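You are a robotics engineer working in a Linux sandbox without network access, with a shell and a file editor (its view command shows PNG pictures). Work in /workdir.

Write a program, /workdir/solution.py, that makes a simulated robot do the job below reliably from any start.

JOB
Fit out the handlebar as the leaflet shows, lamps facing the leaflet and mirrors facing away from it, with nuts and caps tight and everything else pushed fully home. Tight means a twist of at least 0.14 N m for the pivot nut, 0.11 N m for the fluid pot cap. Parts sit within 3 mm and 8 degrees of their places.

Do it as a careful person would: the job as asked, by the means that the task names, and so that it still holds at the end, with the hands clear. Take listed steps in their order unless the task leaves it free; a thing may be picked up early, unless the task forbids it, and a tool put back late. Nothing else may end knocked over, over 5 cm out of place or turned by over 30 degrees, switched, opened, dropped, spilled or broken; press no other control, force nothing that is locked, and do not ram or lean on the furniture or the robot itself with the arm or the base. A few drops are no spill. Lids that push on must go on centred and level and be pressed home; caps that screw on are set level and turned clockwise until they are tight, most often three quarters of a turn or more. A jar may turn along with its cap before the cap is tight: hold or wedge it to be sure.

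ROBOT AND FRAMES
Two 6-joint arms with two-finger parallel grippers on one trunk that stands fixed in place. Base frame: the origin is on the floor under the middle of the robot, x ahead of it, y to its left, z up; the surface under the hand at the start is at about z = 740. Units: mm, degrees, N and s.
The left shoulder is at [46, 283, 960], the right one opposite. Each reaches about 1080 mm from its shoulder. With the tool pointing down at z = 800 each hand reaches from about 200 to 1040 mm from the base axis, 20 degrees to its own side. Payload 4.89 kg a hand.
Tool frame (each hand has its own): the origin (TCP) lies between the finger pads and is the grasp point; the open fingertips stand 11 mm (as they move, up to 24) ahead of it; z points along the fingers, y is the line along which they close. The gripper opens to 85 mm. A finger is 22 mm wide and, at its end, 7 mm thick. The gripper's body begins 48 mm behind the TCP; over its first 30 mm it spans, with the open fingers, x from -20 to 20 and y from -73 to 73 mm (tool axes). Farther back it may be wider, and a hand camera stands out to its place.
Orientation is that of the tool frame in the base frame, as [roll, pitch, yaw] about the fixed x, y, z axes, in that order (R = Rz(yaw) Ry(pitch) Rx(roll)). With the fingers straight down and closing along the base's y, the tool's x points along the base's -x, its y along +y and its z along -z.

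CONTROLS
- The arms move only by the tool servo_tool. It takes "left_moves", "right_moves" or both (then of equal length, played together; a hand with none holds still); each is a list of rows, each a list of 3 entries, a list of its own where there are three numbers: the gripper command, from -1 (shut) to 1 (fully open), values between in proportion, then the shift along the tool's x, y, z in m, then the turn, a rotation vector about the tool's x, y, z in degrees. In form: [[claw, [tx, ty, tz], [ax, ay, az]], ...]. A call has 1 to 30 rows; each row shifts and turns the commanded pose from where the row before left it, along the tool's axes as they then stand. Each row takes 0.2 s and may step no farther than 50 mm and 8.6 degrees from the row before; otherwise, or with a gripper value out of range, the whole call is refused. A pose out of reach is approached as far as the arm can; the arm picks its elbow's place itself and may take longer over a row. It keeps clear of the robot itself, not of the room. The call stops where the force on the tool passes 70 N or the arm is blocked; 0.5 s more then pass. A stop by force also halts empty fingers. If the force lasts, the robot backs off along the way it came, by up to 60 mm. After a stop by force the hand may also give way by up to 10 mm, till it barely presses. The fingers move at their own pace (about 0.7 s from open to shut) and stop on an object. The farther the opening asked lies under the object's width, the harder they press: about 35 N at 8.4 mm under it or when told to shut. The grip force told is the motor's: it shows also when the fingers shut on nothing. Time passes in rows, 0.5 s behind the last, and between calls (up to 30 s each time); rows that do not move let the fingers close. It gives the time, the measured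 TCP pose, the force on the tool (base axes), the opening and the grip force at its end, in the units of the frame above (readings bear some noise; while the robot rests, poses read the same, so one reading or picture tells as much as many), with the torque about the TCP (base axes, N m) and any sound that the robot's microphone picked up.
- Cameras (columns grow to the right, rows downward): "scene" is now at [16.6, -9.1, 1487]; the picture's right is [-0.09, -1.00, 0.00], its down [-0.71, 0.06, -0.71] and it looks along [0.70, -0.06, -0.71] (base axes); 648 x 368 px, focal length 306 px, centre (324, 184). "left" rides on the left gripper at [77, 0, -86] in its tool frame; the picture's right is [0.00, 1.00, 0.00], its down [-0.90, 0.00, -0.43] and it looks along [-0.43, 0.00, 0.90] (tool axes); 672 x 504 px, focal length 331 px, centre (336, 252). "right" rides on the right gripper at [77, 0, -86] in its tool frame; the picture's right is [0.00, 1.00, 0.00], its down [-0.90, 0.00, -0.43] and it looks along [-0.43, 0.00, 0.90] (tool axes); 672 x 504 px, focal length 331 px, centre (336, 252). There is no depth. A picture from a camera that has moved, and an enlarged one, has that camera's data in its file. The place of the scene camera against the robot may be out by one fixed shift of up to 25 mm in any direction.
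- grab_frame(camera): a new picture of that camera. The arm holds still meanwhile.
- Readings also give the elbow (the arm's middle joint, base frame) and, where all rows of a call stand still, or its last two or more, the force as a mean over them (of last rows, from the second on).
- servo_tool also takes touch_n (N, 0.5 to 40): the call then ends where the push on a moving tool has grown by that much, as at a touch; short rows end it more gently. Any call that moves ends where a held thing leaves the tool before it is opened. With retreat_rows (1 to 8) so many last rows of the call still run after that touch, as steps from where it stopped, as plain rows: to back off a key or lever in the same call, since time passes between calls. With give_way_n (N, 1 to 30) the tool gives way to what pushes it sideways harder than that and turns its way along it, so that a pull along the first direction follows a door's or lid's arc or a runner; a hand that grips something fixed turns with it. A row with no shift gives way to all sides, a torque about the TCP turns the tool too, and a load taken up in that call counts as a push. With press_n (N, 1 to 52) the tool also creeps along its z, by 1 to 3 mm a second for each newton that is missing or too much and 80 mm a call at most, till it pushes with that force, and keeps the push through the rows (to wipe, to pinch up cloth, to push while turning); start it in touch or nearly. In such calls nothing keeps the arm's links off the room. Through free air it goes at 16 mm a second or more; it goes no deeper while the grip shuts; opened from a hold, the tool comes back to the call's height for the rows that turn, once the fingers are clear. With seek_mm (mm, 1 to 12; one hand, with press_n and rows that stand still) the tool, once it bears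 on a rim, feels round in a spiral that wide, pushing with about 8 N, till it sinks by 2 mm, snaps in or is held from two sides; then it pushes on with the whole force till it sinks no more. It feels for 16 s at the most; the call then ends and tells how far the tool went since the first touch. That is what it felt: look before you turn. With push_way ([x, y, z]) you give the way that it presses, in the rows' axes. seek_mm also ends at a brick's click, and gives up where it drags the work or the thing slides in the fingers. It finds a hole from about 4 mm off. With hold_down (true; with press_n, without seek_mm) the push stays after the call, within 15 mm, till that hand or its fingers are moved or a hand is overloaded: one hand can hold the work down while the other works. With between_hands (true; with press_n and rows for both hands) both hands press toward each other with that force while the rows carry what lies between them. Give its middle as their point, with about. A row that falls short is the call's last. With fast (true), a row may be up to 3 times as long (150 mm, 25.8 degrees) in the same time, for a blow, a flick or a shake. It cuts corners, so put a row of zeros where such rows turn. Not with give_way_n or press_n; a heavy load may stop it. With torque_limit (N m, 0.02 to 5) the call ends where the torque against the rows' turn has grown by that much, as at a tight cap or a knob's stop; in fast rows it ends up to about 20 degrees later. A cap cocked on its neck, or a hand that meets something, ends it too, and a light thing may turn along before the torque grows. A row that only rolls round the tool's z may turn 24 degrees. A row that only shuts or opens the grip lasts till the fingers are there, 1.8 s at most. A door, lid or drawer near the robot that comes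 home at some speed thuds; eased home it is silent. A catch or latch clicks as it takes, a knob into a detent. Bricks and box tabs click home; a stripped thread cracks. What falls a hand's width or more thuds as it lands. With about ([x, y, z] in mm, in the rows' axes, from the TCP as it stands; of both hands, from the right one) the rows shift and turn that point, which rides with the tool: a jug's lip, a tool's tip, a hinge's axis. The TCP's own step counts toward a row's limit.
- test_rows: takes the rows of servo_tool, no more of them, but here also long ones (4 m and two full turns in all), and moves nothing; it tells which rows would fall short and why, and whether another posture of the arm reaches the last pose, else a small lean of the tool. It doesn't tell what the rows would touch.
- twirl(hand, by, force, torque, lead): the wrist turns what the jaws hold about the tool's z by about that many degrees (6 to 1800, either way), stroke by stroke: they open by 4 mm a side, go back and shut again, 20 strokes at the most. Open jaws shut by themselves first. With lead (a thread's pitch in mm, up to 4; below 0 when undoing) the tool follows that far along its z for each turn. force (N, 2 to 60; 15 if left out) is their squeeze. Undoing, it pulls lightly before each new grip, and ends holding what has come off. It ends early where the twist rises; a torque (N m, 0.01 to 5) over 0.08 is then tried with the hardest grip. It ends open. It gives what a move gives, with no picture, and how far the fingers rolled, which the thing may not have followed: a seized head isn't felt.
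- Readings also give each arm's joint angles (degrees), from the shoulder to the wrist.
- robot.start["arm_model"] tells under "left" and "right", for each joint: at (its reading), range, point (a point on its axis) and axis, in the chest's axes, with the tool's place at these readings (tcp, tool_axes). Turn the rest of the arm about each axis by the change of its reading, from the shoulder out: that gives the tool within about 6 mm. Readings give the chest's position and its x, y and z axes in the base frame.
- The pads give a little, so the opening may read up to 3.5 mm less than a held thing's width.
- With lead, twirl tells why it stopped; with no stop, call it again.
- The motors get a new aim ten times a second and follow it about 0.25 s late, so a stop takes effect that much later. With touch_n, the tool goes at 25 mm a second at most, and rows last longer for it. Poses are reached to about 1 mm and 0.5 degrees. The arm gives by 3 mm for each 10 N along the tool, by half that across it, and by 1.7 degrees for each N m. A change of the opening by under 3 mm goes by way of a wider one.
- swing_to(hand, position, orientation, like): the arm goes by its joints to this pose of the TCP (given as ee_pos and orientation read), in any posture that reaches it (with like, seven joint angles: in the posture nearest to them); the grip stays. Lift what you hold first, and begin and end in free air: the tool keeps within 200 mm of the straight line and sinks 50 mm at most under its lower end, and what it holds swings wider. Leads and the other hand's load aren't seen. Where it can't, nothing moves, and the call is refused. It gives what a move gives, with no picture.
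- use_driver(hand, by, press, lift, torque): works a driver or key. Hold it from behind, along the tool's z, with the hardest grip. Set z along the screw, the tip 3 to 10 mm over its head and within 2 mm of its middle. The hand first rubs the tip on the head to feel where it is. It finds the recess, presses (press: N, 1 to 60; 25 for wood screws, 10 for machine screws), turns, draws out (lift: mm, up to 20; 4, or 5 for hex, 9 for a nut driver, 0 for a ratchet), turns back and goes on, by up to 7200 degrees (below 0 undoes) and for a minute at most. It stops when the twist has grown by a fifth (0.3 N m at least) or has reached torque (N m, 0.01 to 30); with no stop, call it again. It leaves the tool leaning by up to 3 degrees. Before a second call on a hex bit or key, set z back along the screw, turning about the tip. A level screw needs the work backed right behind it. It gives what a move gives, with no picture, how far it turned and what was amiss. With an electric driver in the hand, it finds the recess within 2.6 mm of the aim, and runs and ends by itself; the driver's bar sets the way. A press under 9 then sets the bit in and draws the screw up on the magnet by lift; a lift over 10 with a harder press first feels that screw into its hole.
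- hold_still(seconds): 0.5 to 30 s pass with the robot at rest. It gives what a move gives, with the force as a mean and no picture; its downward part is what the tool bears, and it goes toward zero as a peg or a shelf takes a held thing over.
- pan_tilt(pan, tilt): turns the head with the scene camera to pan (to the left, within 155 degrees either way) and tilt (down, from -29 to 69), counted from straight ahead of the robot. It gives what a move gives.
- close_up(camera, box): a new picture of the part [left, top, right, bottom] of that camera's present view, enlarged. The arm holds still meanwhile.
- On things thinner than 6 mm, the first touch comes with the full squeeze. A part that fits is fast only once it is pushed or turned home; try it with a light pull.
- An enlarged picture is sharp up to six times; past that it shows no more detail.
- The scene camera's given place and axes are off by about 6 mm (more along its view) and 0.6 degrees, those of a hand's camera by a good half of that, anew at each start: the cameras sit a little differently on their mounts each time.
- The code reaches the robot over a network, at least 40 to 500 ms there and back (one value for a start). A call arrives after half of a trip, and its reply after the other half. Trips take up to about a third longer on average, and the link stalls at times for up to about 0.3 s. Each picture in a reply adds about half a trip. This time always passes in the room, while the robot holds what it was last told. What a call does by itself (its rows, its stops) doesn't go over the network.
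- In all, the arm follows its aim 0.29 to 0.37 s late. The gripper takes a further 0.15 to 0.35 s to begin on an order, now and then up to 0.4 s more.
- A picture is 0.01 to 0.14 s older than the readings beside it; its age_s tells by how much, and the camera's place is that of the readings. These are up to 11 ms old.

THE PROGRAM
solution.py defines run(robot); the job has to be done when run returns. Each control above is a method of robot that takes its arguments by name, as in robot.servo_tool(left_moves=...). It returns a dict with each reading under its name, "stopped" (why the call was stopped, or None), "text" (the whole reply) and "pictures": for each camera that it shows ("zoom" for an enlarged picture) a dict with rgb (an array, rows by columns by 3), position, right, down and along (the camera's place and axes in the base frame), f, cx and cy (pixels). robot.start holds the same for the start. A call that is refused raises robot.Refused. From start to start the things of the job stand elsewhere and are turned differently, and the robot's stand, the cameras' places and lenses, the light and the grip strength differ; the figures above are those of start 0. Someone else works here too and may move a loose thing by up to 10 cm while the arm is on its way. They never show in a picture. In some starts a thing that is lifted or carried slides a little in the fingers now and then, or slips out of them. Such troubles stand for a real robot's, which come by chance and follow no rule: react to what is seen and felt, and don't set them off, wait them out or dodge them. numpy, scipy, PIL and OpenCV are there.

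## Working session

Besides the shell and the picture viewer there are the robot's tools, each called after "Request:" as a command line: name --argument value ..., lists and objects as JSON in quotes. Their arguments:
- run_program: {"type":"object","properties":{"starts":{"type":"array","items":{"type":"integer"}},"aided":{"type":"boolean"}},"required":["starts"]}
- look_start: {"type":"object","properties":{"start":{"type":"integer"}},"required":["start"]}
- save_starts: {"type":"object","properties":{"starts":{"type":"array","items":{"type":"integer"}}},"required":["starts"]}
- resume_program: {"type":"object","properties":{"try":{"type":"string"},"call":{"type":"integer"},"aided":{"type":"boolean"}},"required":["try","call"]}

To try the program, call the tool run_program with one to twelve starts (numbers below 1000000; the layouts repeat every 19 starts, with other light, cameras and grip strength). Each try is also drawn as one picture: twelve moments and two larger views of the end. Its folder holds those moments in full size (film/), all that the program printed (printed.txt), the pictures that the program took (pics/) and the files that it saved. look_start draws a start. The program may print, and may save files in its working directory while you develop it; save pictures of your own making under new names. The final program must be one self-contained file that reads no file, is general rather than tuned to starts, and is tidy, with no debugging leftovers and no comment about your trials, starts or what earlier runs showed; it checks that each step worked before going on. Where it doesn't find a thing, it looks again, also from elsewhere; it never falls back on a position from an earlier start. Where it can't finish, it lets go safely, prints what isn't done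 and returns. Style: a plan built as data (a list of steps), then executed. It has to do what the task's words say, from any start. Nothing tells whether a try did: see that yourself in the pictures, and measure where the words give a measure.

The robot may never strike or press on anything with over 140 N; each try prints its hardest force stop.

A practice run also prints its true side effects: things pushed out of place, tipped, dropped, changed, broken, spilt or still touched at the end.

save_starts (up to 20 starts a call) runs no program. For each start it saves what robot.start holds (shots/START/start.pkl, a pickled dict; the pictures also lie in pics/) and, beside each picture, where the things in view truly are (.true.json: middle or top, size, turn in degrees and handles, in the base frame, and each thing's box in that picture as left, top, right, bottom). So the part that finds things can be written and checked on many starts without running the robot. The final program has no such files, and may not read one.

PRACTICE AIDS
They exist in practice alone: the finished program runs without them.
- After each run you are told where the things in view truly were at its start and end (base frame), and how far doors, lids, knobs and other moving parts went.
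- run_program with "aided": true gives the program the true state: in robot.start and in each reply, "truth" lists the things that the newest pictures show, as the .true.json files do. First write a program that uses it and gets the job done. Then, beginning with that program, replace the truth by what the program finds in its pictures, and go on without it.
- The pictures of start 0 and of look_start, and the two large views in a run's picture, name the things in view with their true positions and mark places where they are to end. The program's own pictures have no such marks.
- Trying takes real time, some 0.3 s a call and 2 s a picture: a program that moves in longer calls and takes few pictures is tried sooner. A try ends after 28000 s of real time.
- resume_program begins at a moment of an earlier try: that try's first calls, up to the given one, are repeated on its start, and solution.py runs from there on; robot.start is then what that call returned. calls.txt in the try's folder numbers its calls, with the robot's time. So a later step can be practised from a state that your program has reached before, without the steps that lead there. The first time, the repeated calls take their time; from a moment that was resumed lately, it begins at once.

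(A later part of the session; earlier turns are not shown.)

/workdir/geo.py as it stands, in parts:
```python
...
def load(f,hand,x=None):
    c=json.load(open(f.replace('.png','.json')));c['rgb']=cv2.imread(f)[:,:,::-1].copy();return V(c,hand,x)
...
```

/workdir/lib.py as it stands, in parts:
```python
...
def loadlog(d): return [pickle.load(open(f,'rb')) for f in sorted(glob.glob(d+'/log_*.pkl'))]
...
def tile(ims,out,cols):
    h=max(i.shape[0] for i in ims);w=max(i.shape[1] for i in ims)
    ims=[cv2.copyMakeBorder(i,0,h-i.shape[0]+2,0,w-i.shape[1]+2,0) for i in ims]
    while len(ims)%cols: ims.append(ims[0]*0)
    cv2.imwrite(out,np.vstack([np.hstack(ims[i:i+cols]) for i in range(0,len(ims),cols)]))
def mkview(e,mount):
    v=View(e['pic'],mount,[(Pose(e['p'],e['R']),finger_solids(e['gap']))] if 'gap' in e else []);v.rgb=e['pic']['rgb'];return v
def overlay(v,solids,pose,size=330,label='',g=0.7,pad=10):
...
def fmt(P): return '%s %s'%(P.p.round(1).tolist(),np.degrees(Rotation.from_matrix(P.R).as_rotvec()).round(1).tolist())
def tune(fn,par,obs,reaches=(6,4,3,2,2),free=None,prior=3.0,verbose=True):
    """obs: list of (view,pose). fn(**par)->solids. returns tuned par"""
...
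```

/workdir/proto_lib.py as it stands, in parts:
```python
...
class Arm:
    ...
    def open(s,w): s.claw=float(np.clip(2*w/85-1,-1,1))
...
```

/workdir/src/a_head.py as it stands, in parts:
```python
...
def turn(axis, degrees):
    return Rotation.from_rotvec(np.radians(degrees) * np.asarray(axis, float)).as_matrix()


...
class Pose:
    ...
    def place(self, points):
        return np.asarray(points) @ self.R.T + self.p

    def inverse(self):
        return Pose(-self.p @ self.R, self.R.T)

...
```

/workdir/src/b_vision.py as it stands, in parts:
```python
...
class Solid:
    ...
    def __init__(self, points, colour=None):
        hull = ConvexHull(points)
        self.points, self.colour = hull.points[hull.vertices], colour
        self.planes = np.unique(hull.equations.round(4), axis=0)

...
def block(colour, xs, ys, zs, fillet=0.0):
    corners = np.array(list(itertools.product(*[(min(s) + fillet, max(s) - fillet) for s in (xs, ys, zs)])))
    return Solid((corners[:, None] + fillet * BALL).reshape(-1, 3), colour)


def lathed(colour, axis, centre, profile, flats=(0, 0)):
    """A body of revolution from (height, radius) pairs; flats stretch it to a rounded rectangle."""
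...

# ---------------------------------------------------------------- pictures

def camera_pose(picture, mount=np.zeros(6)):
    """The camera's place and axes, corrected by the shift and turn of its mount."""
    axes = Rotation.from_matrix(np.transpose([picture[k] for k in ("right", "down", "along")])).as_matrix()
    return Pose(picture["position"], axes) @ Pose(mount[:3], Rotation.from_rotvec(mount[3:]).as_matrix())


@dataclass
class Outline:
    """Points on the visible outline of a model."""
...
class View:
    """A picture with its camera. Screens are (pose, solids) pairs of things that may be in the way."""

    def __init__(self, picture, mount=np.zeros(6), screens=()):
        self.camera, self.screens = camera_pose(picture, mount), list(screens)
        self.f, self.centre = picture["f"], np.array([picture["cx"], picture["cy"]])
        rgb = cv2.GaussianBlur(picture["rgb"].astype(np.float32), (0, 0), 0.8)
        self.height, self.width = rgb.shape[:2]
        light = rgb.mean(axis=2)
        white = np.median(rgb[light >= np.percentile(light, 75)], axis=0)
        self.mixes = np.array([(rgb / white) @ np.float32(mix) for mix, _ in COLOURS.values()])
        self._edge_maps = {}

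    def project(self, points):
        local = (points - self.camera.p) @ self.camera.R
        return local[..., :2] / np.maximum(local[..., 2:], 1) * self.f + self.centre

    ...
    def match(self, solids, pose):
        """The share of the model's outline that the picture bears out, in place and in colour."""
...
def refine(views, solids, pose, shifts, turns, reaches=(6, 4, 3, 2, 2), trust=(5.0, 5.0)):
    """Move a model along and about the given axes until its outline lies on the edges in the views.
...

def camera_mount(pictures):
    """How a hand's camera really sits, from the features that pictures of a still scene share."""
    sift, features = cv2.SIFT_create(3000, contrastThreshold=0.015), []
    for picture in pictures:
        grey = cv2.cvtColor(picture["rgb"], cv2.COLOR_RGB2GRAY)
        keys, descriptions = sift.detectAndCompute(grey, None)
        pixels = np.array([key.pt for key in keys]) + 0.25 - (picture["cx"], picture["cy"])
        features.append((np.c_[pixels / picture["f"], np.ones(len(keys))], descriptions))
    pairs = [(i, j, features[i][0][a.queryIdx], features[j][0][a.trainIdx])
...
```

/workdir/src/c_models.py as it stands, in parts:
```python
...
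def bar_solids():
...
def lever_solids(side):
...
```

```bash
cd /workdir; cat > /tmp/v.py <<'E'
from lib import *
CAM_P=np.array([77.,0,-86]);CAM_R=np.array([[0,1,0],[-0.9029,0,-0.43],[-0.43,0,0.9029]]).T
for d,hs in (('011_start0',('right','left')),('011_start5',('right',)),('011_start8',('right',)),('014_start0',('right',))):
    LL=loadlog('runs/'+d)
    for h in hs:
        print(d,h)
        for e in [e for e in LL if e['hand']==h][:7]:
            c=camera_pose(e['pic']);print('  ',e['name'],(c.p-e['p']-e['R']@CAM_P).round(1),np.degrees(Rotation.from_matrix(c.R@(e['R']@CAM_R).T).as_rotvec()).round(2),e['p'].round())
E
python3 /tmp/v.py
```

```text
011_start0 right
   v0 [-0.   0.7 -0.2] [-0.01 -0.02  0.01] [ 614. -396.  973.]
   v1 [-0.2  0.7 -0.5] [ 0.08 -0.01 -0.03] [ 592. -150.  969.]
   v2 [-0.4  0.8 -0.2] [ 0.04 -0.09  0.04] [660. -72. 955.]
   v3 [-0.7  1.4 -0. ] [-0.01  0.01 -0.06] [ 770. -122.  977.]
   v4 [-0.3  0.6 -0.1] [0.05 0.   0.02] [744. -71. 960.]
   v5 [-0.7  0.7 -0.1] [0.01 0.05 0.13] [745. -47. 966.]
   v6 [-0.3  1.3 -0.2] [-0.03 -0.   -0.05] [ 730. -422.  990.]
011_start0 left
   v0 [-0.2 -0.7 -0. ] [ 0.01 -0.01  0.09] [613. 319. 970.]
   v1 [-0.2 -0.2  0.2] [-0.08 -0.02  0.02] [593.  70. 972.]
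   v2 [-0.3 -0.5 -0.1] [ 0.03 -0.02  0.09] [658. -11. 954.]
   v3 [ 0.  -0.6 -0.1] [-0.04  0.03  0.11] [769.  40. 977.]
   v4 [ 0.  -0.4  0.3] [-0.02  0.03 -0.  ] [745. -11. 962.]
   v5 [ 0.1 -0.6  0.1] [ 0.07 -0.02  0.07] [744. -33. 965.]
   v6 [ 0.2 -0.4  0.1] [0.02 0.02 0.01] [728. 336. 987.]
011_start5 right
   v0 [ 0.4 -1.4 -0.4] [-0.06 -0.06  0.01] [ 612. -400.  970.]
   v1 [ 0.8 -1.4 -0.1] [0.04 0.   0.02] [ 594. -149.  971.]
   v2 [ 0.7 -0.9 -0.1] [-0.07  0.02 -0.06] [658. -70. 954.]
   v3 [ 0.4 -0.9 -0.1] [ 0.03 -0.02 -0.01] [ 768. -120.  977.]
   v4 [ 0.9 -1.1 -0.1] [-0.08  0.02  0.01] [743. -70. 960.]
   v5 [ 0.5 -1.3 -0.2] [-0.02  0.03 -0.04] [744. -47. 966.]
   v6 [ 0.6 -1.   0. ] [-0.01  0.05 -0.02] [ 728. -420.  989.]
011_start8 right
   v0 [ 1.   0.7 -0.5] [ 0.02 -0.1   0.02] [ 616. -401.  973.]
   v1 [ 0.7  1.  -0.3] [ 0.05 -0.09  0.02] [ 593. -149.  971.]
   v2 [ 0.2  1.  -0.8] [-0.02 -0.08  0.04] [659. -70. 954.]
   v3 [ 0.7  1.5 -0.1] [ 0.03 -0.06  0.03] [ 769. -122.  978.]
   v4 [ 0.6  1.  -0. ] [ 0.05 -0.08  0.06] [744. -72. 960.]
   v5 [ 0.5  1.  -0.1] [ 0.06 -0.03  0.05] [746. -47. 965.]
   v6 [ 1.1  1.5 -0.2] [ 0.   -0.03 -0.01] [ 731. -420.  989.]
014_start0 right
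   levR above [-0.6  1.3  0.1] [-0.01  0.   -0.  ] [ 650. -154.  846.]
   levR held0 [-0.7  0.7 -0.2] [ 0.07 -0.02  0.01] [ 651. -153.  775.]
   levR hover [-0.4  1.2  0. ] [ 0.07 -0.01  0.09] [ 795. -168.  886.]
   levR home [-0.3  1.4  0.2] [-0.01  0.01 -0.  ] [ 796. -165.  860.]
   levR done [-0.7  0.9 -0.1] [ 0.03 -0.   -0.02] [ 796. -164.  933.]
   nutR above [-0.9  0.9 -0.1] [ 0.03 -0.02 -0.01] [ 634. -103.  841.]
   nutR held0 [-0.6  1.1  0. ] [ 0.03 -0.02 -0.01] [ 633. -103.  770.]
```

```bash
cd /workdir; cat > /tmp/v.py <<'E'
from lib import *
import copy
CAM_P=np.array([77.,0,-86]);CAM_R=np.array([[0,1,0],[-0.9029,0,-0.43],[-0.43,0,0.9029]]).T
B=bar_solids()
for var in 'ABC':
  out=[];sp=[]
  for s in (0,5,8,10,12,17):
    LL=loadlog(f'runs/011_start{s}')
    for h in ('right','left'):
        E=[e for e in LL if e['hand']==h]
        off=np.mean([np.array(e['pic']['position'])-e['p']-e['R']@CAM_P for e in E],0)
        for e in E:
            c=e['pic']
            if var=='B': c['position']=e['p']+e['R']@CAM_P;c['right'],c['down'],c['along']=(e['R']@CAM_R).T
            if var=='C': c['position']=np.array(c['position'])-off
        m,n=camera_mount([e['pic'] for e in E])
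        vs=[mkview(e,m) for e in E[2:6]]
        P=refine(vs,B,Pose((740,-40,840)),[X,Y,Z],[Z]);out.append(P.p)
        sp.append(np.std([refine([v],B,P,[X,Y,Z],[Z],reaches=(2,2)).p for v in vs],0))
  print(var,np.mean(out,0).round(2),np.std(out,0).round(2),'per-view',np.mean(sp,0).round(2))
E
python3 /tmp/v.py
```

```text
A [740.02 -39.99 840.07] [0.41 0.89 0.74] per-view [0.19 0.11 0.17]
B [739.95 -40.1  839.94] [0.14 0.17 0.84] per-view [0.24 0.14 0.18]
C [739.91 -39.96 840.11] [0.18 0.18 0.69] per-view [0.18 0.11 0.17]
```

```bash
cd /workdir; python3 - <<'E'
s=open('src/b_vision.py').read()
a=s.index('def camera_pose');b=s.index('@dataclass\nclass Outline')
s=s[:a]+s[b:]
s=s.replace('''    def __init__(self, picture, mount=np.zeros(6), screens=()):
        self.camera, self.screens = camera_pose(picture, mount), list(screens)
''','''    def __init__(self, picture, camera, screens=()):
        self.camera, self.screens = camera, list(screens)
''')
a=s.index('def camera_mount')
s=s[:a]+'''def calibrate(views, tools, mount, solids, pose):
    """Find how a hand's camera really sits, together with the pose of a model that it saw from several sides."""
    spread = np.array([4, 4, 4, 0.4, 0.4, 0.4, 20, 20, 20, 5])

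    def unpack(x):
        return mount @ Pose(x[:3], turn(x[3:6], 1)), Pose(pose.p + x[6:9], turn(Z, x[9]) @ pose.R)

    def misses(x, marks):
        seat, model = unpack(x)
        result = [0.5 * x / spread]
        for view, tool, (points, normals, edges, clear) in zip(views, tools, marks):
            view.camera = tool @ seat
            result.append(clear * ((view.project(model.place(points)) - edges) * normals).sum(axis=1))
        return np.concatenate(result)

    x = np.zeros(10)
    for reach in (8, 3, 2):
        (seat, model), marks = unpack(x), []
        for view, tool in zip(views, tools):
            view.camera = tool @ seat
            own = refine([view], solids, model, [X, Y, Z], [Z], (14, 10, 6, 3)) if reach > 3 else model
            outline = view.outline(solids, own)
            offset, clear = view.edges(outline, min(reach, 3))
            marks.append((own.inverse().place(outline.points), outline.normals,
                          view.project(outline.points) + offset[:, None] * outline.normals, clear))
        x = least_squares(misses, x, args=(marks,), loss="cauchy", f_scale=reach / 4, x_scale=spread).x
    misses(x, marks)
    return unpack(x)

'''
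s=s.replace('''# ---------------------------------------------------------------- pictures
''','''# ---------------------------------------------------------------- pictures

HAND_CAMERA = Pose((77, 0, -86), turn(Y, -25.47) @ turn(Z, 90))

''')
open('src/b_vision.py','w').write(s)
s=open('lib.py').read()
s=s.replace("v=View(e['pic'],mount,[","v=View(e['pic'],Pose(e['p'],e['R'])@mount,[")
open('lib.py','w').write(s)
E
cat > /tmp/v.py <<'E'
from lib import *
import time
print(HAND_CAMERA.R.T.round(3))
B=bar_solids();M={}
for use in ((2,3,4,5),(1,2,3,5),(1,2,3,4,5)):
  out=[]
  for s in (0,5,8,10,12,17):
    LL=loadlog(f'runs/011_start{s}')
    for h in ('right','left'):
        E=[e for e in LL if e['hand']==h];E=[E[i] for i in use];t=time.time()
        m,P=calibrate([mkview(e,HAND_CAMERA) for e in E],[Pose(e['p'],e['R']) for e in E],HAND_CAMERA,B,Pose((743,-37,838)))
        out.append(P.p);M[s,h]=(m.p,m.R)
        if use==(2,3,4,5): print(s,h,fmt(HAND_CAMERA.inverse()@m),fmt(P),round(time.time()-t,1))
  print(use,np.mean(out,0).round(2),np.std(out,0).round(2))
  if use==(2,3,4,5): pickle.dump(M,open('data/mounts2.pkl','wb'))
E
python3 /tmp/v.py
```

```text
[[ 0.     1.     0.   ]
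 [-0.903  0.    -0.43 ]
 [-0.43   0.     0.903]]
0 right [-4.7, 1.6, -3.1] [0.2, -0.1, -0.0] [740.1, -40.1, 839.5] [0.0, 0.0, 0.1] 0.5
0 left [-1.8, -0.0, -4.5] [-0.2, 0.2, -0.5] [739.9, -40.2, 840.8] [0.0, 0.0, 0.3] 0.5
5 right [0.6, 2.3, 3.8] [-0.3, -0.5, -0.2] [739.8, -40.2, 841.0] [0.0, 0.0, 0.2] 0.5
5 left [2.5, 1.1, -5.8] [-0.2, 0.2, 0.4] [739.8, -39.9, 840.0] [0.0, 0.0, -0.2] 0.5
8 right [-0.3, -1.4, -10.0] [0.0, -0.1, -0.0] [740.0, -40.0, 841.9] [0.0, 0.0, -0.0] 0.5
8 left [3.0, -1.6, 6.4] [-0.0, 0.5, -0.7] [740.1, -40.3, 840.7] [0.0, 0.0, 0.3] 0.5
10 right [-1.5, 0.3, -0.8] [0.1, 0.1, -0.2] [739.9, -40.2, 840.2] [0.0, 0.0, 0.2] 0.5
10 left [1.0, 0.5, -2.1] [-0.5, 0.2, 0.3] [739.9, -39.9, 841.4] [0.0, 0.0, -0.1] 0.5
12 right [2.1, 2.4, -0.8] [0.2, 0.1, 0.2] [740.0, -40.0, 840.7] [0.0, 0.0, 0.0] 0.5
12 left [-1.8, -3.9, -0.3] [-0.2, -0.4, -0.3] [740.0, -40.0, 839.7] [0.0, 0.0, 0.2] 0.5
17 right [2.9, -0.7, 4.2] [0.1, 0.1, 0.1] [739.9, -40.1, 839.2] [0.0, 0.0, -0.0] 0.5
17 left [3.0, -1.4, -3.3] [-0.0, 0.2, 0.2] [740.0, -40.2, 840.6] [0.0, 0.0, 0.1] 0.5
(2, 3, 4, 5) [739.95 -40.09 840.48] [0.1  0.13 0.75]
(1, 2, 3, 5) [739.97 -40.03 840.25] [0.18 0.07 0.77]
(1, 2, 3, 4, 5) [739.94 -40.04 840.37] [0.13 0.08 0.7 ]
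```

```bash
cd /workdir; cat > dat0.py <<'E'
from lib import *
import inspect
M={k:Pose(*v) for k,v in pickle.load(open('data/mounts2.pkl','rb')).items()}
M[0,'left']=M[0,'left']@Pose((0.3,0,0.8));M[0,'right']=M[0,'right']@Pose((0,0,-0.5))
OFF={'right':np.array([-.4,.9,-.2]),'left':np.array([0,-.5,0])}
V={}
for d in ('011','013','014'):
    for e in loadlog(f'runs/{d}_start0'):
        if e['hand']!='scene': V[e['name']+(e['hand'][0] if d=='011' else '')]=mkview(e,M[0,e['hand']])
for e in loadlog('runs/012_start0'):
    c=e['pic'];P=Pose(np.array(c['position'])-OFF[e['hand']],Rotation.from_matrix(np.transpose([c[k] for k in('right','down','along')])).as_matrix())
    v=View(c,P@HAND_CAMERA.inverse()@M[0,e['hand']]);v.rgb=c['rgb'];V['z'+e['name']]=v
def defaults(f): return {k:v.default for k,v in inspect.signature(f).parameters.items() if v.default is not inspect._empty}
E
cat > /tmp/v.py <<'E'
from dat0 import *
ims=[]
def go(name,fn,groups,show,move=None,reaches=(6,4,3,2,2)):
    par=defaults(fn);print(name,end=' ')
    for it in range(3 if move else 1):
        if move:
            for g in groups: g[1]=refine([V[n] for n in g[0]],fn(**par),g[1],*move)
        par=tune(fn,par,[(V[n],g[1]) for g in groups for n in g[0]],reaches=reaches if it==0 else (3,2),verbose=(it==2 or not move))
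    if move: print('   ',[fmt(g[1]) for g in groups])
    for n in show:
        P=[g[1] for g in groups if n in g[0]][0];ims.append(overlay(V[n],fn(**par),P,label=n+' %.2f'%V[n].match(fn(**par),P),g=.6))
def pod(c):
    def f(h=22,w=16,r=8,x0=-10 if c=='red' else -12,x1=10 if c=='red' else 4,y=10,top=30 if c=='red' else 26,b=21):
        return [lathed("black", Y, (0, 0, 0), [(-w, r-1), (1-w, r), (w-1, r), (w, r-1)], flats=(h-r, h-r)),block(c,(x0,x1),(-y,y),(b,top),1.2),block(None,(-25.5,-20),(-10,10),(-10,10))]
    return f
go('rpod',pod('red'),[[['zrpod','v0r','v1r','v3r','v5r'],Pose((552.5,-198,762),turn(Z,-4))]],['zrpod','v0r'],([X,Y],[Z]))
go('ypod',pod('yellow'),[[['zypod','ypod above','ypod held0','v0l','v1l','v1r'],Pose((553,126.5,762),turn(Z,13))]],['zypod','ypod held0'],([X,Y],[Z]))
def grip(r=16.3,l=58,R=20,f=-53,l0=-58):
    return [lathed("black", Y, (0, 0, 0), [(-54, r), (l-1, r), (l, r-1)]),lathed("black", Y, (0, 0, 0), [(l0, R-1), (l0+1, R), (f-1, R), (f, R-1)])]
go('grip',grip,[[['gripL above','v0l','v1l'],Pose((579.4,258,763.5))],[['zgR','v0r','v1r'],Pose((579.4,-338,763.5),turn(Z,180))]],['zgR','gripL above'],([X,Y,Z],[Z]))
def weight(r=16,l=17,L=21,r2=13,p=8,pl=12):
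    return [lathed("red", Y, (0, 0, 0), [(0, r-.5), (1, r), (l, r), (L-1, r2), (L, r2-4)]),lathed("black", Y, (0, 0, 0), [(0, p), (1-pl, p), (-pl, p-1)])]
go('weight',weight,[[['wL above','v0l'],Pose((580,371.5,764),turn(X,3))],[['zwR','v0r','disp above'],Pose((580,-451.5,764),turn(Z,180)@turn(X,3))]],['zwR','wL above'],([X,Y,Z],[Z,X]))
def nut(r=10.3,z0=6,z1=20,r0=7.5):
    return [lathed("yellow", Z, (0, 0, 0), [(z0, r-.8), (z0+1, r), (z1-1, r), (z1, r-1)]),lathed("yellow", Z, (0, 0, 0), [(0, r0), (7, r0)])]
go('nut',nut,[[['znut','v1r','v2r','v4r','nutR above'],Pose((634,-103,740))],[['nutL above','v1l'],Pose((535,5,740))]],['znut','nutR above'],([X,Y],[]))
def cap(r=15.5,h=14,r0=15):
    return [lathed("black", Z, (0, 0, 0), [(0, r0), (1, r), (h-1, r), (h, r-1)])]
go('cap',cap,[[['zcap','v1r','v2r','v4r'],Pose((635,-47,740))],[['capL above','v1l','v2l'],Pose((612,21,740))]],['zcap','capL above'],([X,Y],[]))
def key(x=4,y=12,z0=22,z1=46): return [block("blue",(-x,x),(-y,y),(z0,z1),3)]
go('key',key,[[['zkey','key above','v1r','v1l','v3r','v5r','v5l','capL above'],Pose((580,-40,746))]],['zkey','key above','capL above'])
def disp(x0=-27,x1=23,y=38,z0=18,z1=34,s0=-13,s1=20,sy=33):
    return [block("black",(x0,x1),(-y,y),(z0,z1),3),block("pale",(s0,s1),(-sy,sy),(z1-1,z1+.3))]
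go('disp',disp,[[['zdisp','disp above','disp held0','v0r','v1r'],Pose((660,-378,746))]],['zdisp','disp above','v1r'])
def ind(x0=-13,x1=2,y=16,z0=24,z1=46,o0=2,o1=11,oy=15,oz0=25,oz1=45,t0=-8,t1=9,ty=12,tz=48):
    return [block("black",(x0,x1),(-y,y),(z0,z1),3),block("orange",(o0,o1),(-oy,oy),(oz0,oz1),3),block("orange",(t0,t1),(-ty,ty),(44,tz),1),block("black",(-7,7),(-7,7),(14,25),1)]
go('ind',ind,[[['zindR','disp above','v0r'],Pose((660,-468,746))],[['indL above','indL held0','v0l'],Pose((660,388,746))]],['zindR','indL above','indL held0'])
def head(z=40,x0=-19,r0=21,x1=15,r1=25,x2=20,r2=26):
    return [lathed("black", X, (0, 0, z), [(x0, r0-2), (x0+1.5, r0), (x1, r1)]),lathed("steel", X, (0, 0, z), [(x1, r2), (x2, r2)])]
go('head',head,[[['zhead','head above','head held0','v0l','v1l'],Pose((660,298,746))]],['zhead','head above','v0l'])
def mir(x=9,y=9,z0=14,z1=42,r=3.5,hz=150,h0=-3,h1=11,hy=48,hh=30,hr=20):
    return [block("black",(-x,x),(-y,y),(z0,z1),2),lathed("black", Z, (0, 0, 0), [(40, r), (122, r)]),lathed("black", X, (0, 0, hz), [(h0, hr-2), (h0+1, hr), (h1-3, hr), (h1, hr-4)], flats=(hy-hr, hh-hr))]
go('mir',mir,[[['zmirR','zmirRh','mirR above','v6r'],Pose((844,-420,746))],[['v6l'],Pose((844,340,746))]],['zmirR','zmirRh','mirR above','v6r'])
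S=lever_solids(1)
for n,s,P in (('zlevL',1,Pose((654.6,75,749))),('levL above',1,Pose((654.6,75,749))),('v1r',-1,Pose((650.6,-154.1,749),turn(Z,-4)))):
    S=lever_solids(s);P=refine([V[n]],S,P,[X,Y],[Z]);print(n,fmt(P));ims.append(overlay(V[n],S,P,label=n+' %.2f'%V[n].match(S,P),g=1))
tile(ims,'/tmp/a.png',7)
E
time python3 /tmp/v.py
```

```text
rpod {'h': 21.9, 'w': 15.9, 'r': 8.5, 'x0': -11.0, 'x1': 7.8, 'y': 9.7, 'top': 30.1, 'b': 22.1} med 0.27 weak []
    ['[551.9, -198.2, 762.0] [0.0, 0.0, -3.9]']
ypod {'h': 22.0, 'w': 16.1, 'r': 8.9, 'x0': -11.9, 'x1': 3.6, 'y': 9.8, 'top': 26.7, 'b': 21.0} med 0.37 weak ['b']
    ['[552.6, 125.6, 762.0] [0.0, 0.0, 13.3]']
grip {'r': 16.3, 'l': 57.9, 'R': 19.9, 'f': -52.8, 'l0': -58.0} med 0.38 weak []
    ['[578.8, 258.3, 764.7] [0.0, 0.0, 0.3]', '[578.7, -337.9, 764.4] [-0.0, -0.0, -179.8]']
weight {'r': 15.9, 'l': 17.2, 'L': 22.8, 'r2': 10.6, 'p': 7.8, 'pl': 10.5} med 0.2 weak []
    ['[580.0, 370.5, 764.1] [-8.9, 0.0, -0.1]', '[579.9, -450.6, 763.9] [0.1, 1.1, -179.7]']
nut {'r': 9.7, 'z0': 5.2, 'z1': 20.5, 'r0': 6.7} med 0.38 weak []
    ['[633.6, -103.4, 740.0] [0.0, 0.0, 0.0]', '[535.3, 4.5, 740.0] [0.0, 0.0, 0.0]']
cap {'r': 15.6, 'h': 13.5, 'r0': 15.0} med 0.36 weak ['r0']
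    ['[635.1, -47.3, 740.0] [0.0, 0.0, 0.0]', '[612.4, 20.8, 740.0] [0.0, 0.0, 0.0]']
key {'x': 3.7, 'y': 12.0, 'z0': 24.3, 'z1': 47.1} med 0.59 weak ['z0']
disp {'x0': -26.4, 'x1': 22.4, 'y': 39.6, 'z0': 13.0, 'z1': 31.4, 's0': -13.1, 's1': 19.4, 'sy': 36.2} med 0.34 weak []
ind {'x0': -12.3, 'x1': 0.6, 'y': 15.3, 'z0': 23.1, 'z1': 48.0, 'o0': -0.1, 'o1': 10.7, 'oy': 14.3, 'oz0': 24.8, 'oz1': 45.2, 't0': -8.3, 't1': 7.2, 'ty': 12.2, 'tz': 48.1} med 0.39 weak []
head {'z': 45.3, 'x0': -19.9, 'r0': 21.6, 'x1': 15.8, 'r1': 25.4, 'x2': 18.7, 'r2': 23.1} med 0.62 weak []
mir {'x': 8.8, 'y': 8.6, 'z0': 14.5, 'z1': 42.3, 'r': 3.6, 'hz': 148.9, 'h0': -1.7, 'h1': 13.4, 'hy': 47.7, 'hh': 30.7, 'hr': 24.0} med 0.37 weak []
zlevL [656.9, 75.8, 749.0] [0.0, 0.0, 0.4]
levL above [655.7, 74.1, 749.0] [0.0, 0.0, -0.7]
v1r [652.3, -155.7, 749.0] [0.0, 0.0, -4.2]
real	0m8.145s
user	0m6.718s
sys	0m1.491s
```

View /tmp/a.png

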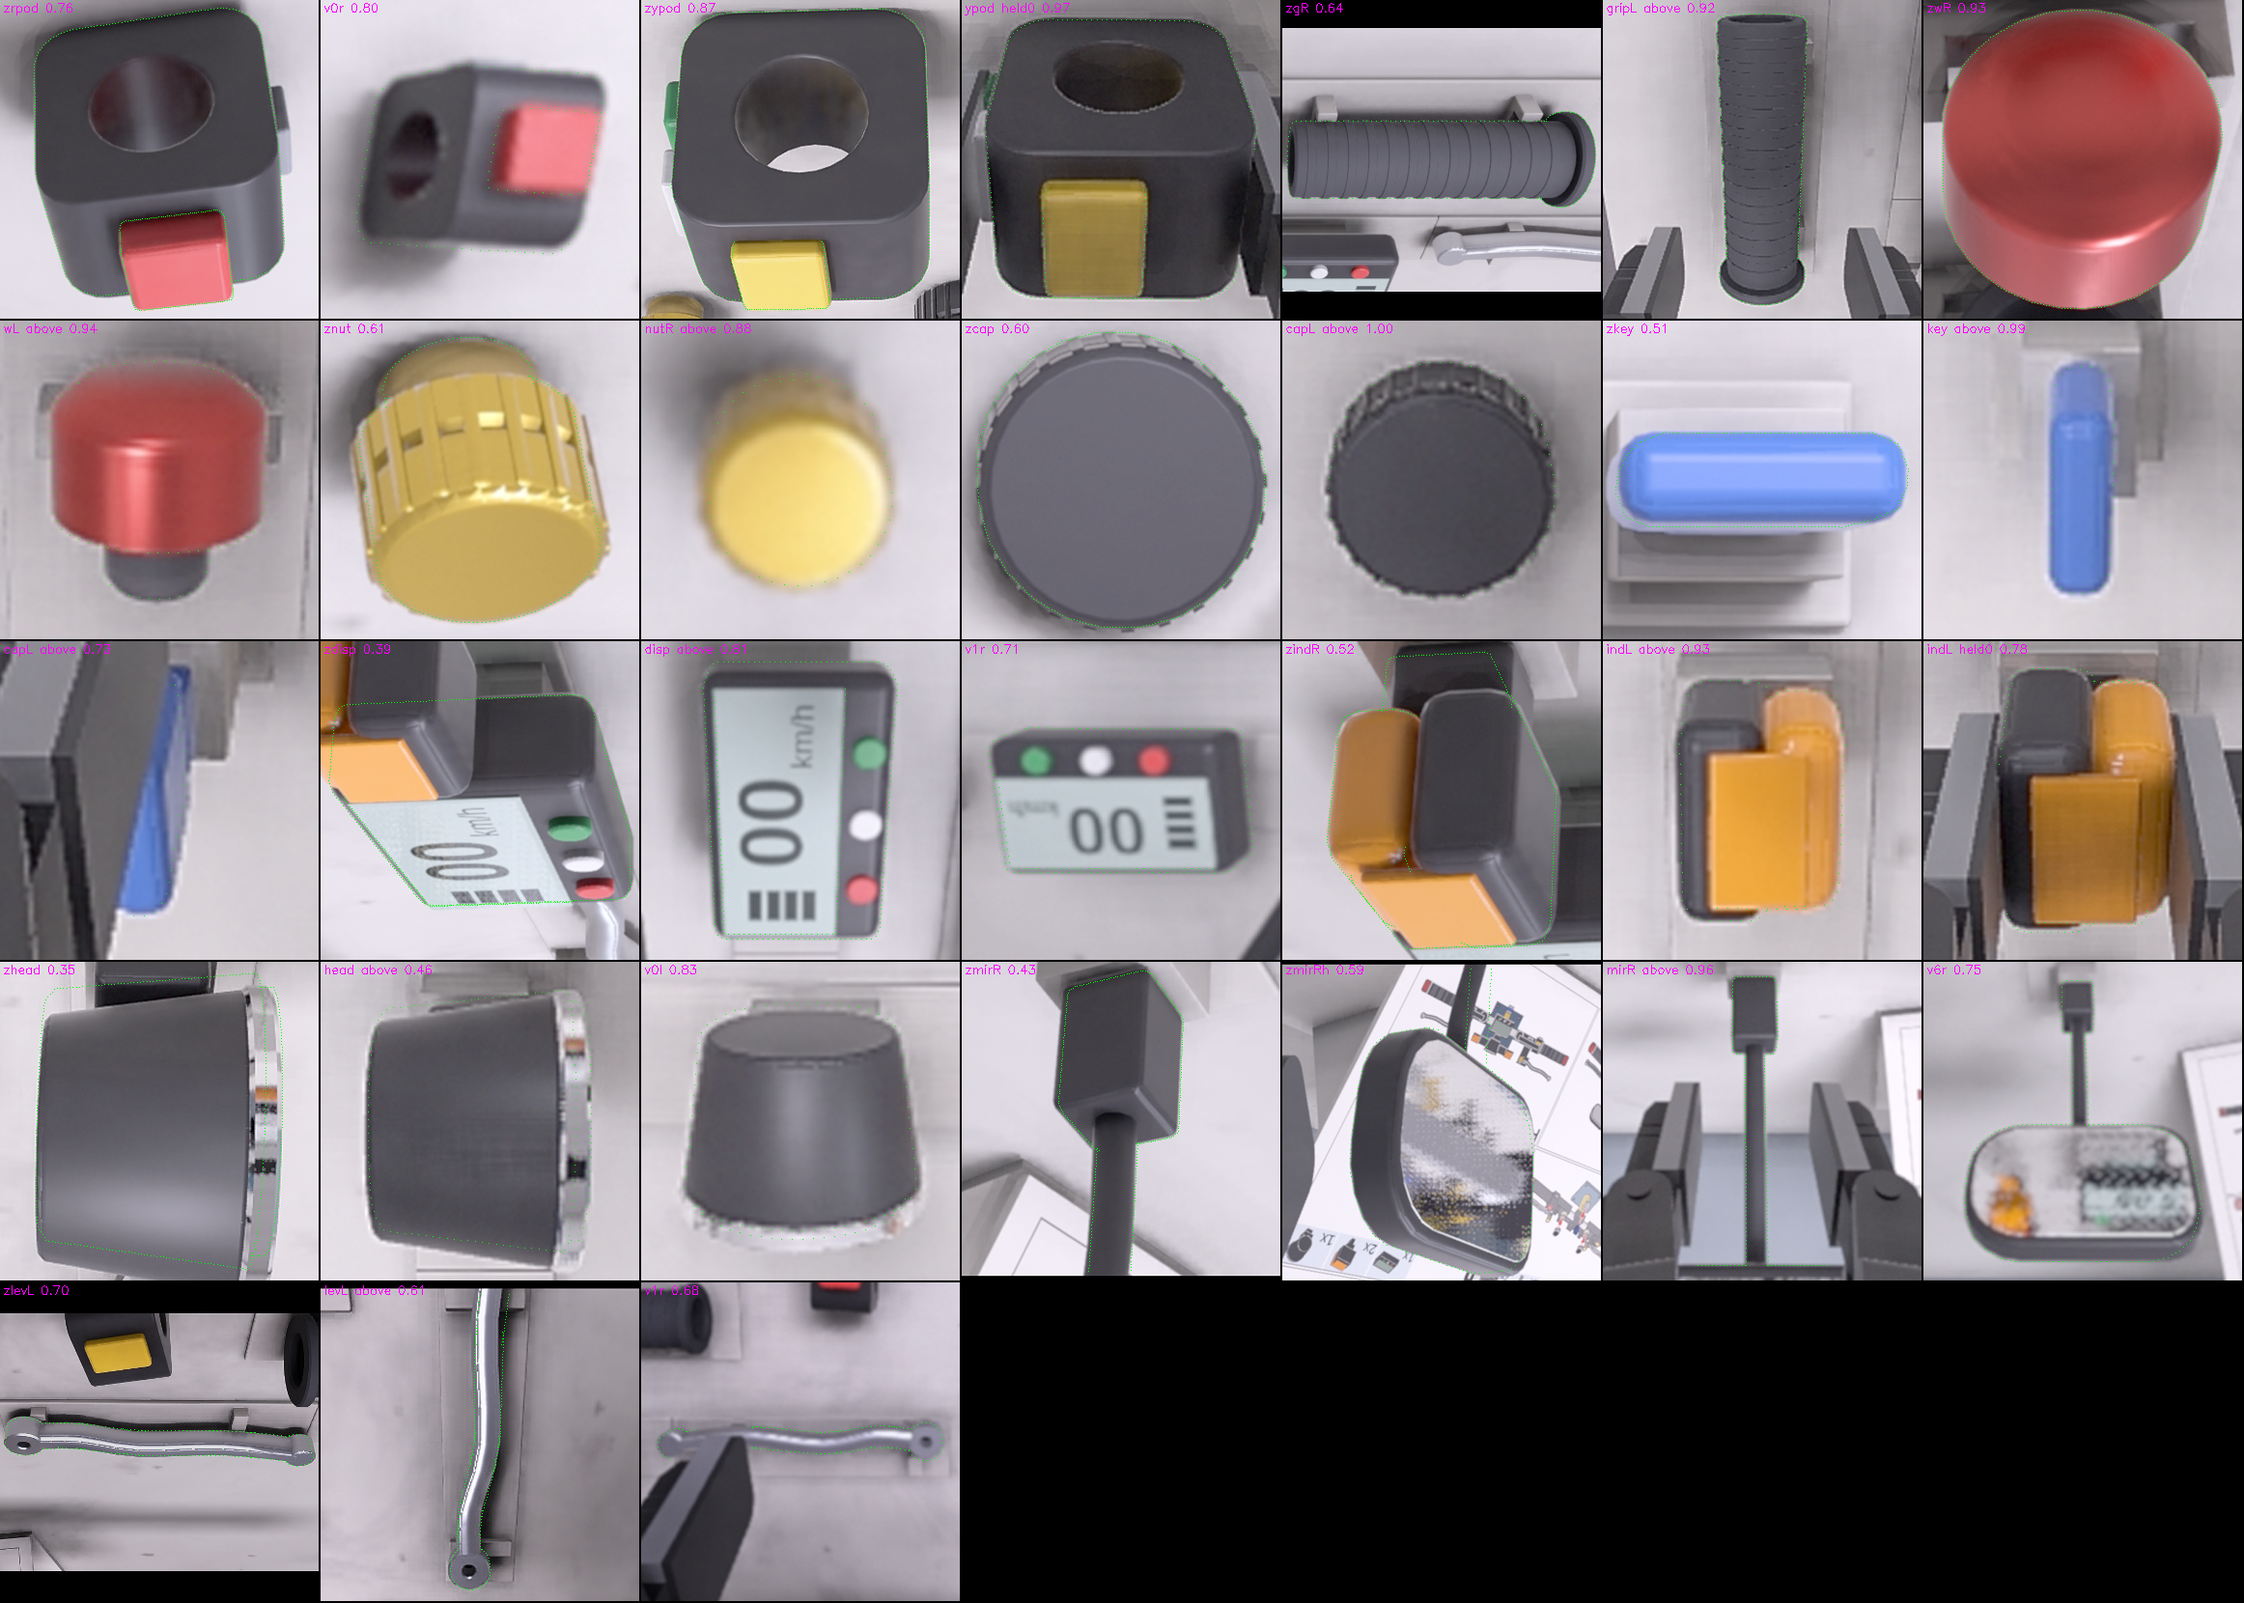

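```bash
cd /workdir; cat > /tmp/v2.py <<'E'
from dat0 import *
ims=[]
for s in (0,5,8,10,12,17):
    L={(e['hand'],e['name']):e for e in loadlog(f'runs/011_start{s}')}
    for h,c in (('right',(650,-228,755)),('left',(660,148,755))):
        v=mkview(L[h,'v1'],M[s,h]);u,w=v.project(np.array(c)).astype(int)
        sl=np.s_[w-32:w+32,u-100:u+100]
        a=cv2.resize(v.rgb[sl][:,:,::-1],None,fx=2.5,fy=2.5,interpolation=cv2.INTER_CUBIC)
        b=v.mixes[6][sl]/np.maximum(v.mixes[1][sl],.2);b=cv2.cvtColor(cv2.resize(np.clip(128+b*900,0,255).astype(np.uint8),None,fx=2.5,fy=2.5),cv2.COLOR_GRAY2BGR)
        ims+=[a,b]
tile(ims,'/tmp/a.png',4)
E
python3 /tmp/v2.py
```

```text
(no output)
```

View /tmp/a.png

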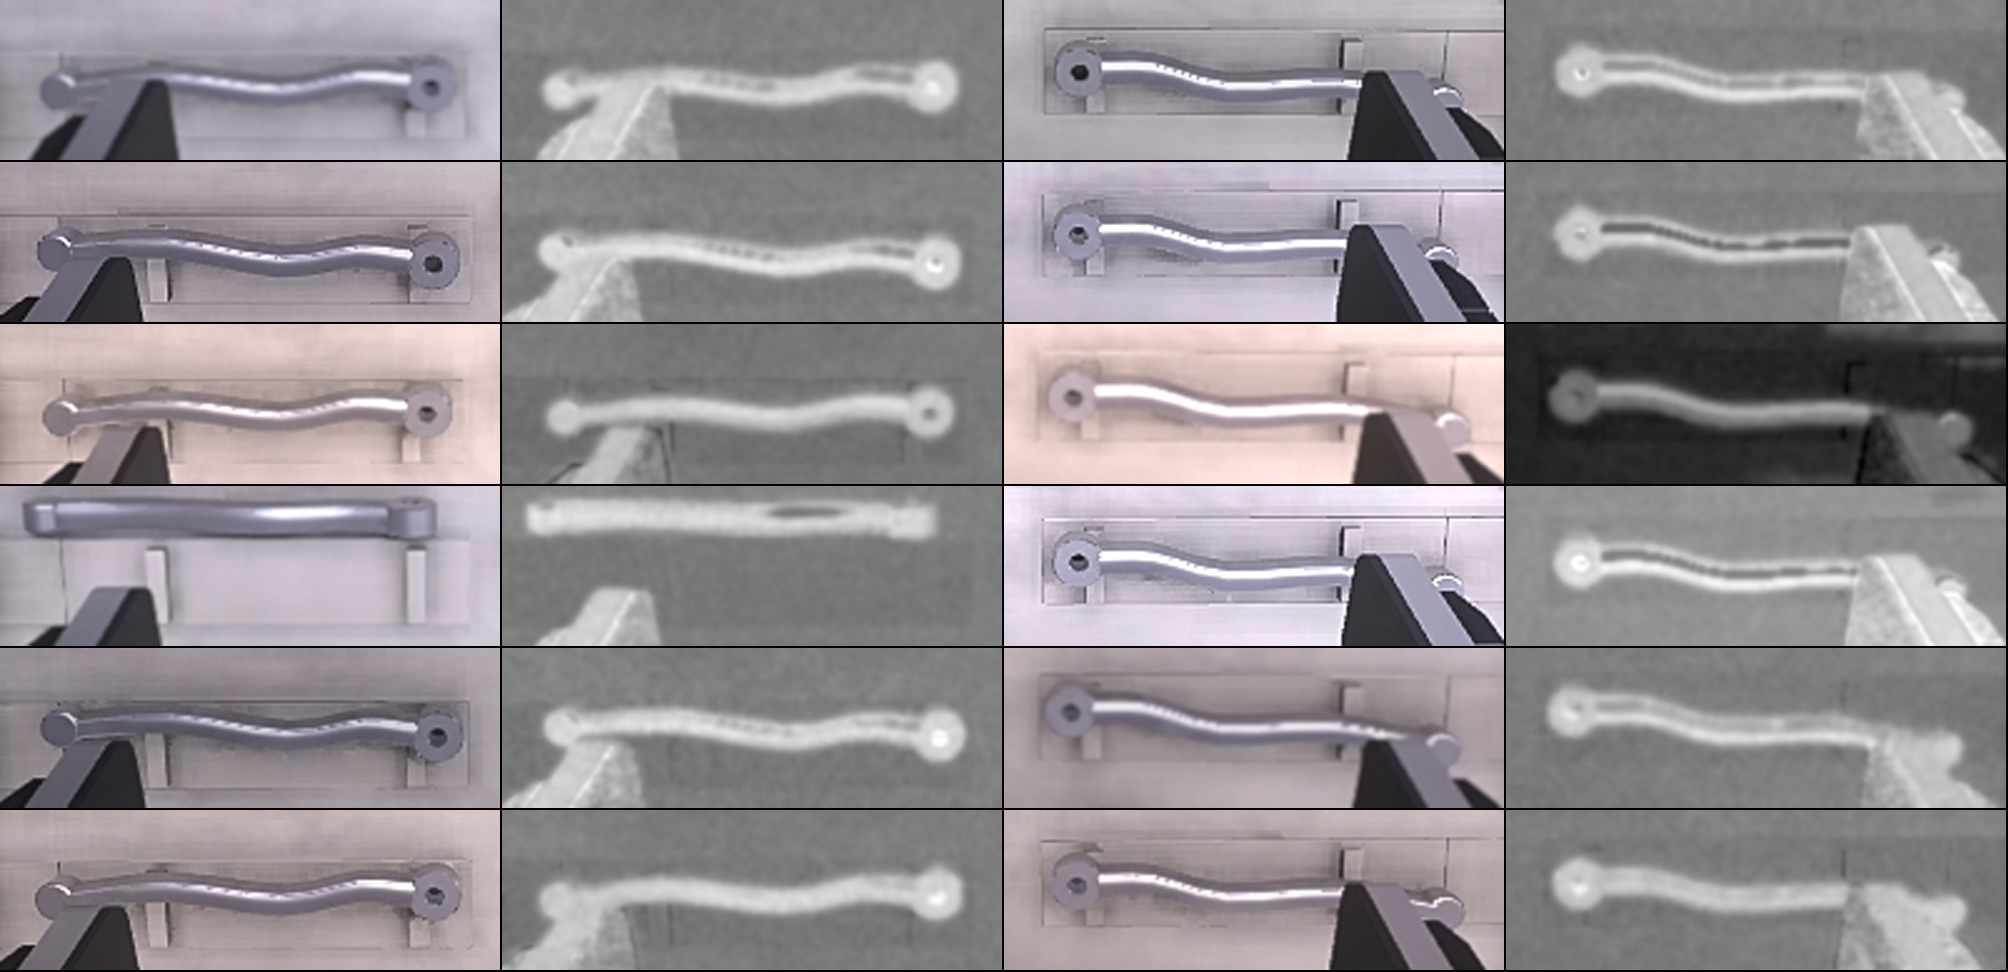

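```bash
cd /workdir; cat > /tmp/v2.py <<'E'
import json,glob
for s in range(19):
    T={}
    for f in glob.glob(f'shots/{s}/pics/*.true.json'):
        for t in json.load(open(f))['things']: T[t['name'],tuple(t['centre'])]=t
    o=[]
    for (n,c),t in sorted(T.items()):
        if n=='brake lever': o.append('L%s %d/%d'%([int(x) for x in c],t['yaw'],t['tilt']))
        elif 'pod' in n and (t['tilt']!=90 or c[2] not in (764,766)): o.append(str((n,c,t['tilt'])))
        elif ('nut' in n or 'cap' in n) and t['tilt']!=0: o.append(str((n,c,t['tilt'])))
        elif 'weight' in n and t['tilt']!=93: o.append(str((n,c,t['tilt'])))
    print(s,*o,'| N',[[int(x) for x in c[:2]] for (n,c) in T if 'nut' in n],'C',[[int(x) for x in c[:2]] for (n,c) in T if 'cap' in n],'P',[[int(x) for x in c[:2]] for (n,c) in T if 'pod' in n])
E
python3 /tmp/v2.py
```

```text
0 L[651, -228, 755] -94/0 L[660, 148, 755] 90/180 | N [[535, 5], [634, -103]] C [[635, -47], [612, 21]] P [[551, 126], [551, -198]]
1 L[645, -231, 755] -95/0 L[660, 148, 755] 90/180 | N [[629, -38], [534, -83]] C [[639, 27], [539, -20]] P [[578, 120], [553, -218]]
2 L[651, -228, 755] -94/0 L[660, 148, 755] 90/180 | N [[532, -36], [625, -72]] C [[586, 10], [563, -104]] P [[545, 136], [550, -195]]
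3 L[651, -228, 755] -94/0 L[660, 148, 755] 90/180 | N [[572, 61], [650, -45]] C [[575, 13], [585, -94]] P [[566, 124], [553, -200]]
4 L[652, -228, 755] -92/0 L[660, 148, 755] 90/180 | N [[653, -64], [595, -155]] C [[560, 12], [549, -136]] P [[580, 147], [545, -201]]
5 L[653, -228, 755] -97/0 L[660, 148, 755] 90/180 | N [[650, 13], [533, -162]] C [[545, 12], [644, -100]] P [[556, 114], [562, -208]]
6 L[651, -228, 755] -94/0 L[660, 148, 755] 90/180 | N [[647, -3], [550, -165]] C [[575, 42], [558, -118]] P [[584, 117], [560, -222]]
7 L[651, -228, 755] -94/0 L[660, 148, 755] 90/180 | N [[638, 21], [554, -151]] C [[640, -79], [641, -30]] P [[564, 115], [552, -212]]
8 L[651, -228, 755] -94/0 L[660, 148, 755] 90/180 | N [[544, 88], [651, -52]] C [[554, 22], [642, -102]] P [[638, 8], [565, -202]]
9 L[651, -228, 755] -94/0 L[658, 147, 755] 90/180 | N [[533, -10], [544, -152]] C [[571, 55], [642, -107]] P [[549, 134], [580, -231]]
10 L[630, -237, 748] -90/90 L[660, 148, 755] 90/180 | N [[604, 59], [645, -102]] C [[638, -17], [549, -114]] P [[542, 116], [564, -201]]
11 L[651, -229, 755] -94/0 L[661, 150, 755] 90/180 | N [[638, -6], [631, -71]] C [[587, 12], [534, -58]] P [[581, 112], [550, -221]]
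12 L[648, -226, 755] -97/0 L[659, 146, 755] 89/180 | N [[715, 91], [537, -121]] C [[584, 34], [593, -106]] P [[556, 141], [571, -196]]
13 L[650, -236, 755] -90/0 L[660, 148, 755] 90/180 | N [[530, 74], [592, -147]] C [[582, 27], [643, -56]] P [[598, 110], [559, -223]]
14 L[651, -228, 755] -94/0 L[660, 148, 755] 90/180 | N [[631, -32], [643, -93]] C [[554, 61], [564, -97]] P [[574, 124], [576, -206]]
15 L[651, -228, 755] -94/0 L[660, 148, 755] 90/180 | N [[607, 80], [634, -42]] C [[596, 29], [542, -120]] P [[547, 117], [564, -215]]
16 L[648, -235, 755] -94/0 L[660, 148, 755] 90/180 | N [[579, 57], [635, -97]] C [[610, 9], [634, -44]] P [[579, 146], [551, -194]]
17 L[651, -228, 755] -94/0 L[660, 148, 755] 90/180 | N [[559, 65], [556, -136]] C [[628, 21], [622, -85]] P [[549, 148], [561, -204]]
18 L[648, -225, 755] -96/0 L[660, 148, 755] 90/180 | N [[626, -48], [650, -107]] C [[573, 48], [533, -42]] P [[551, 121], [559, -194]]
```

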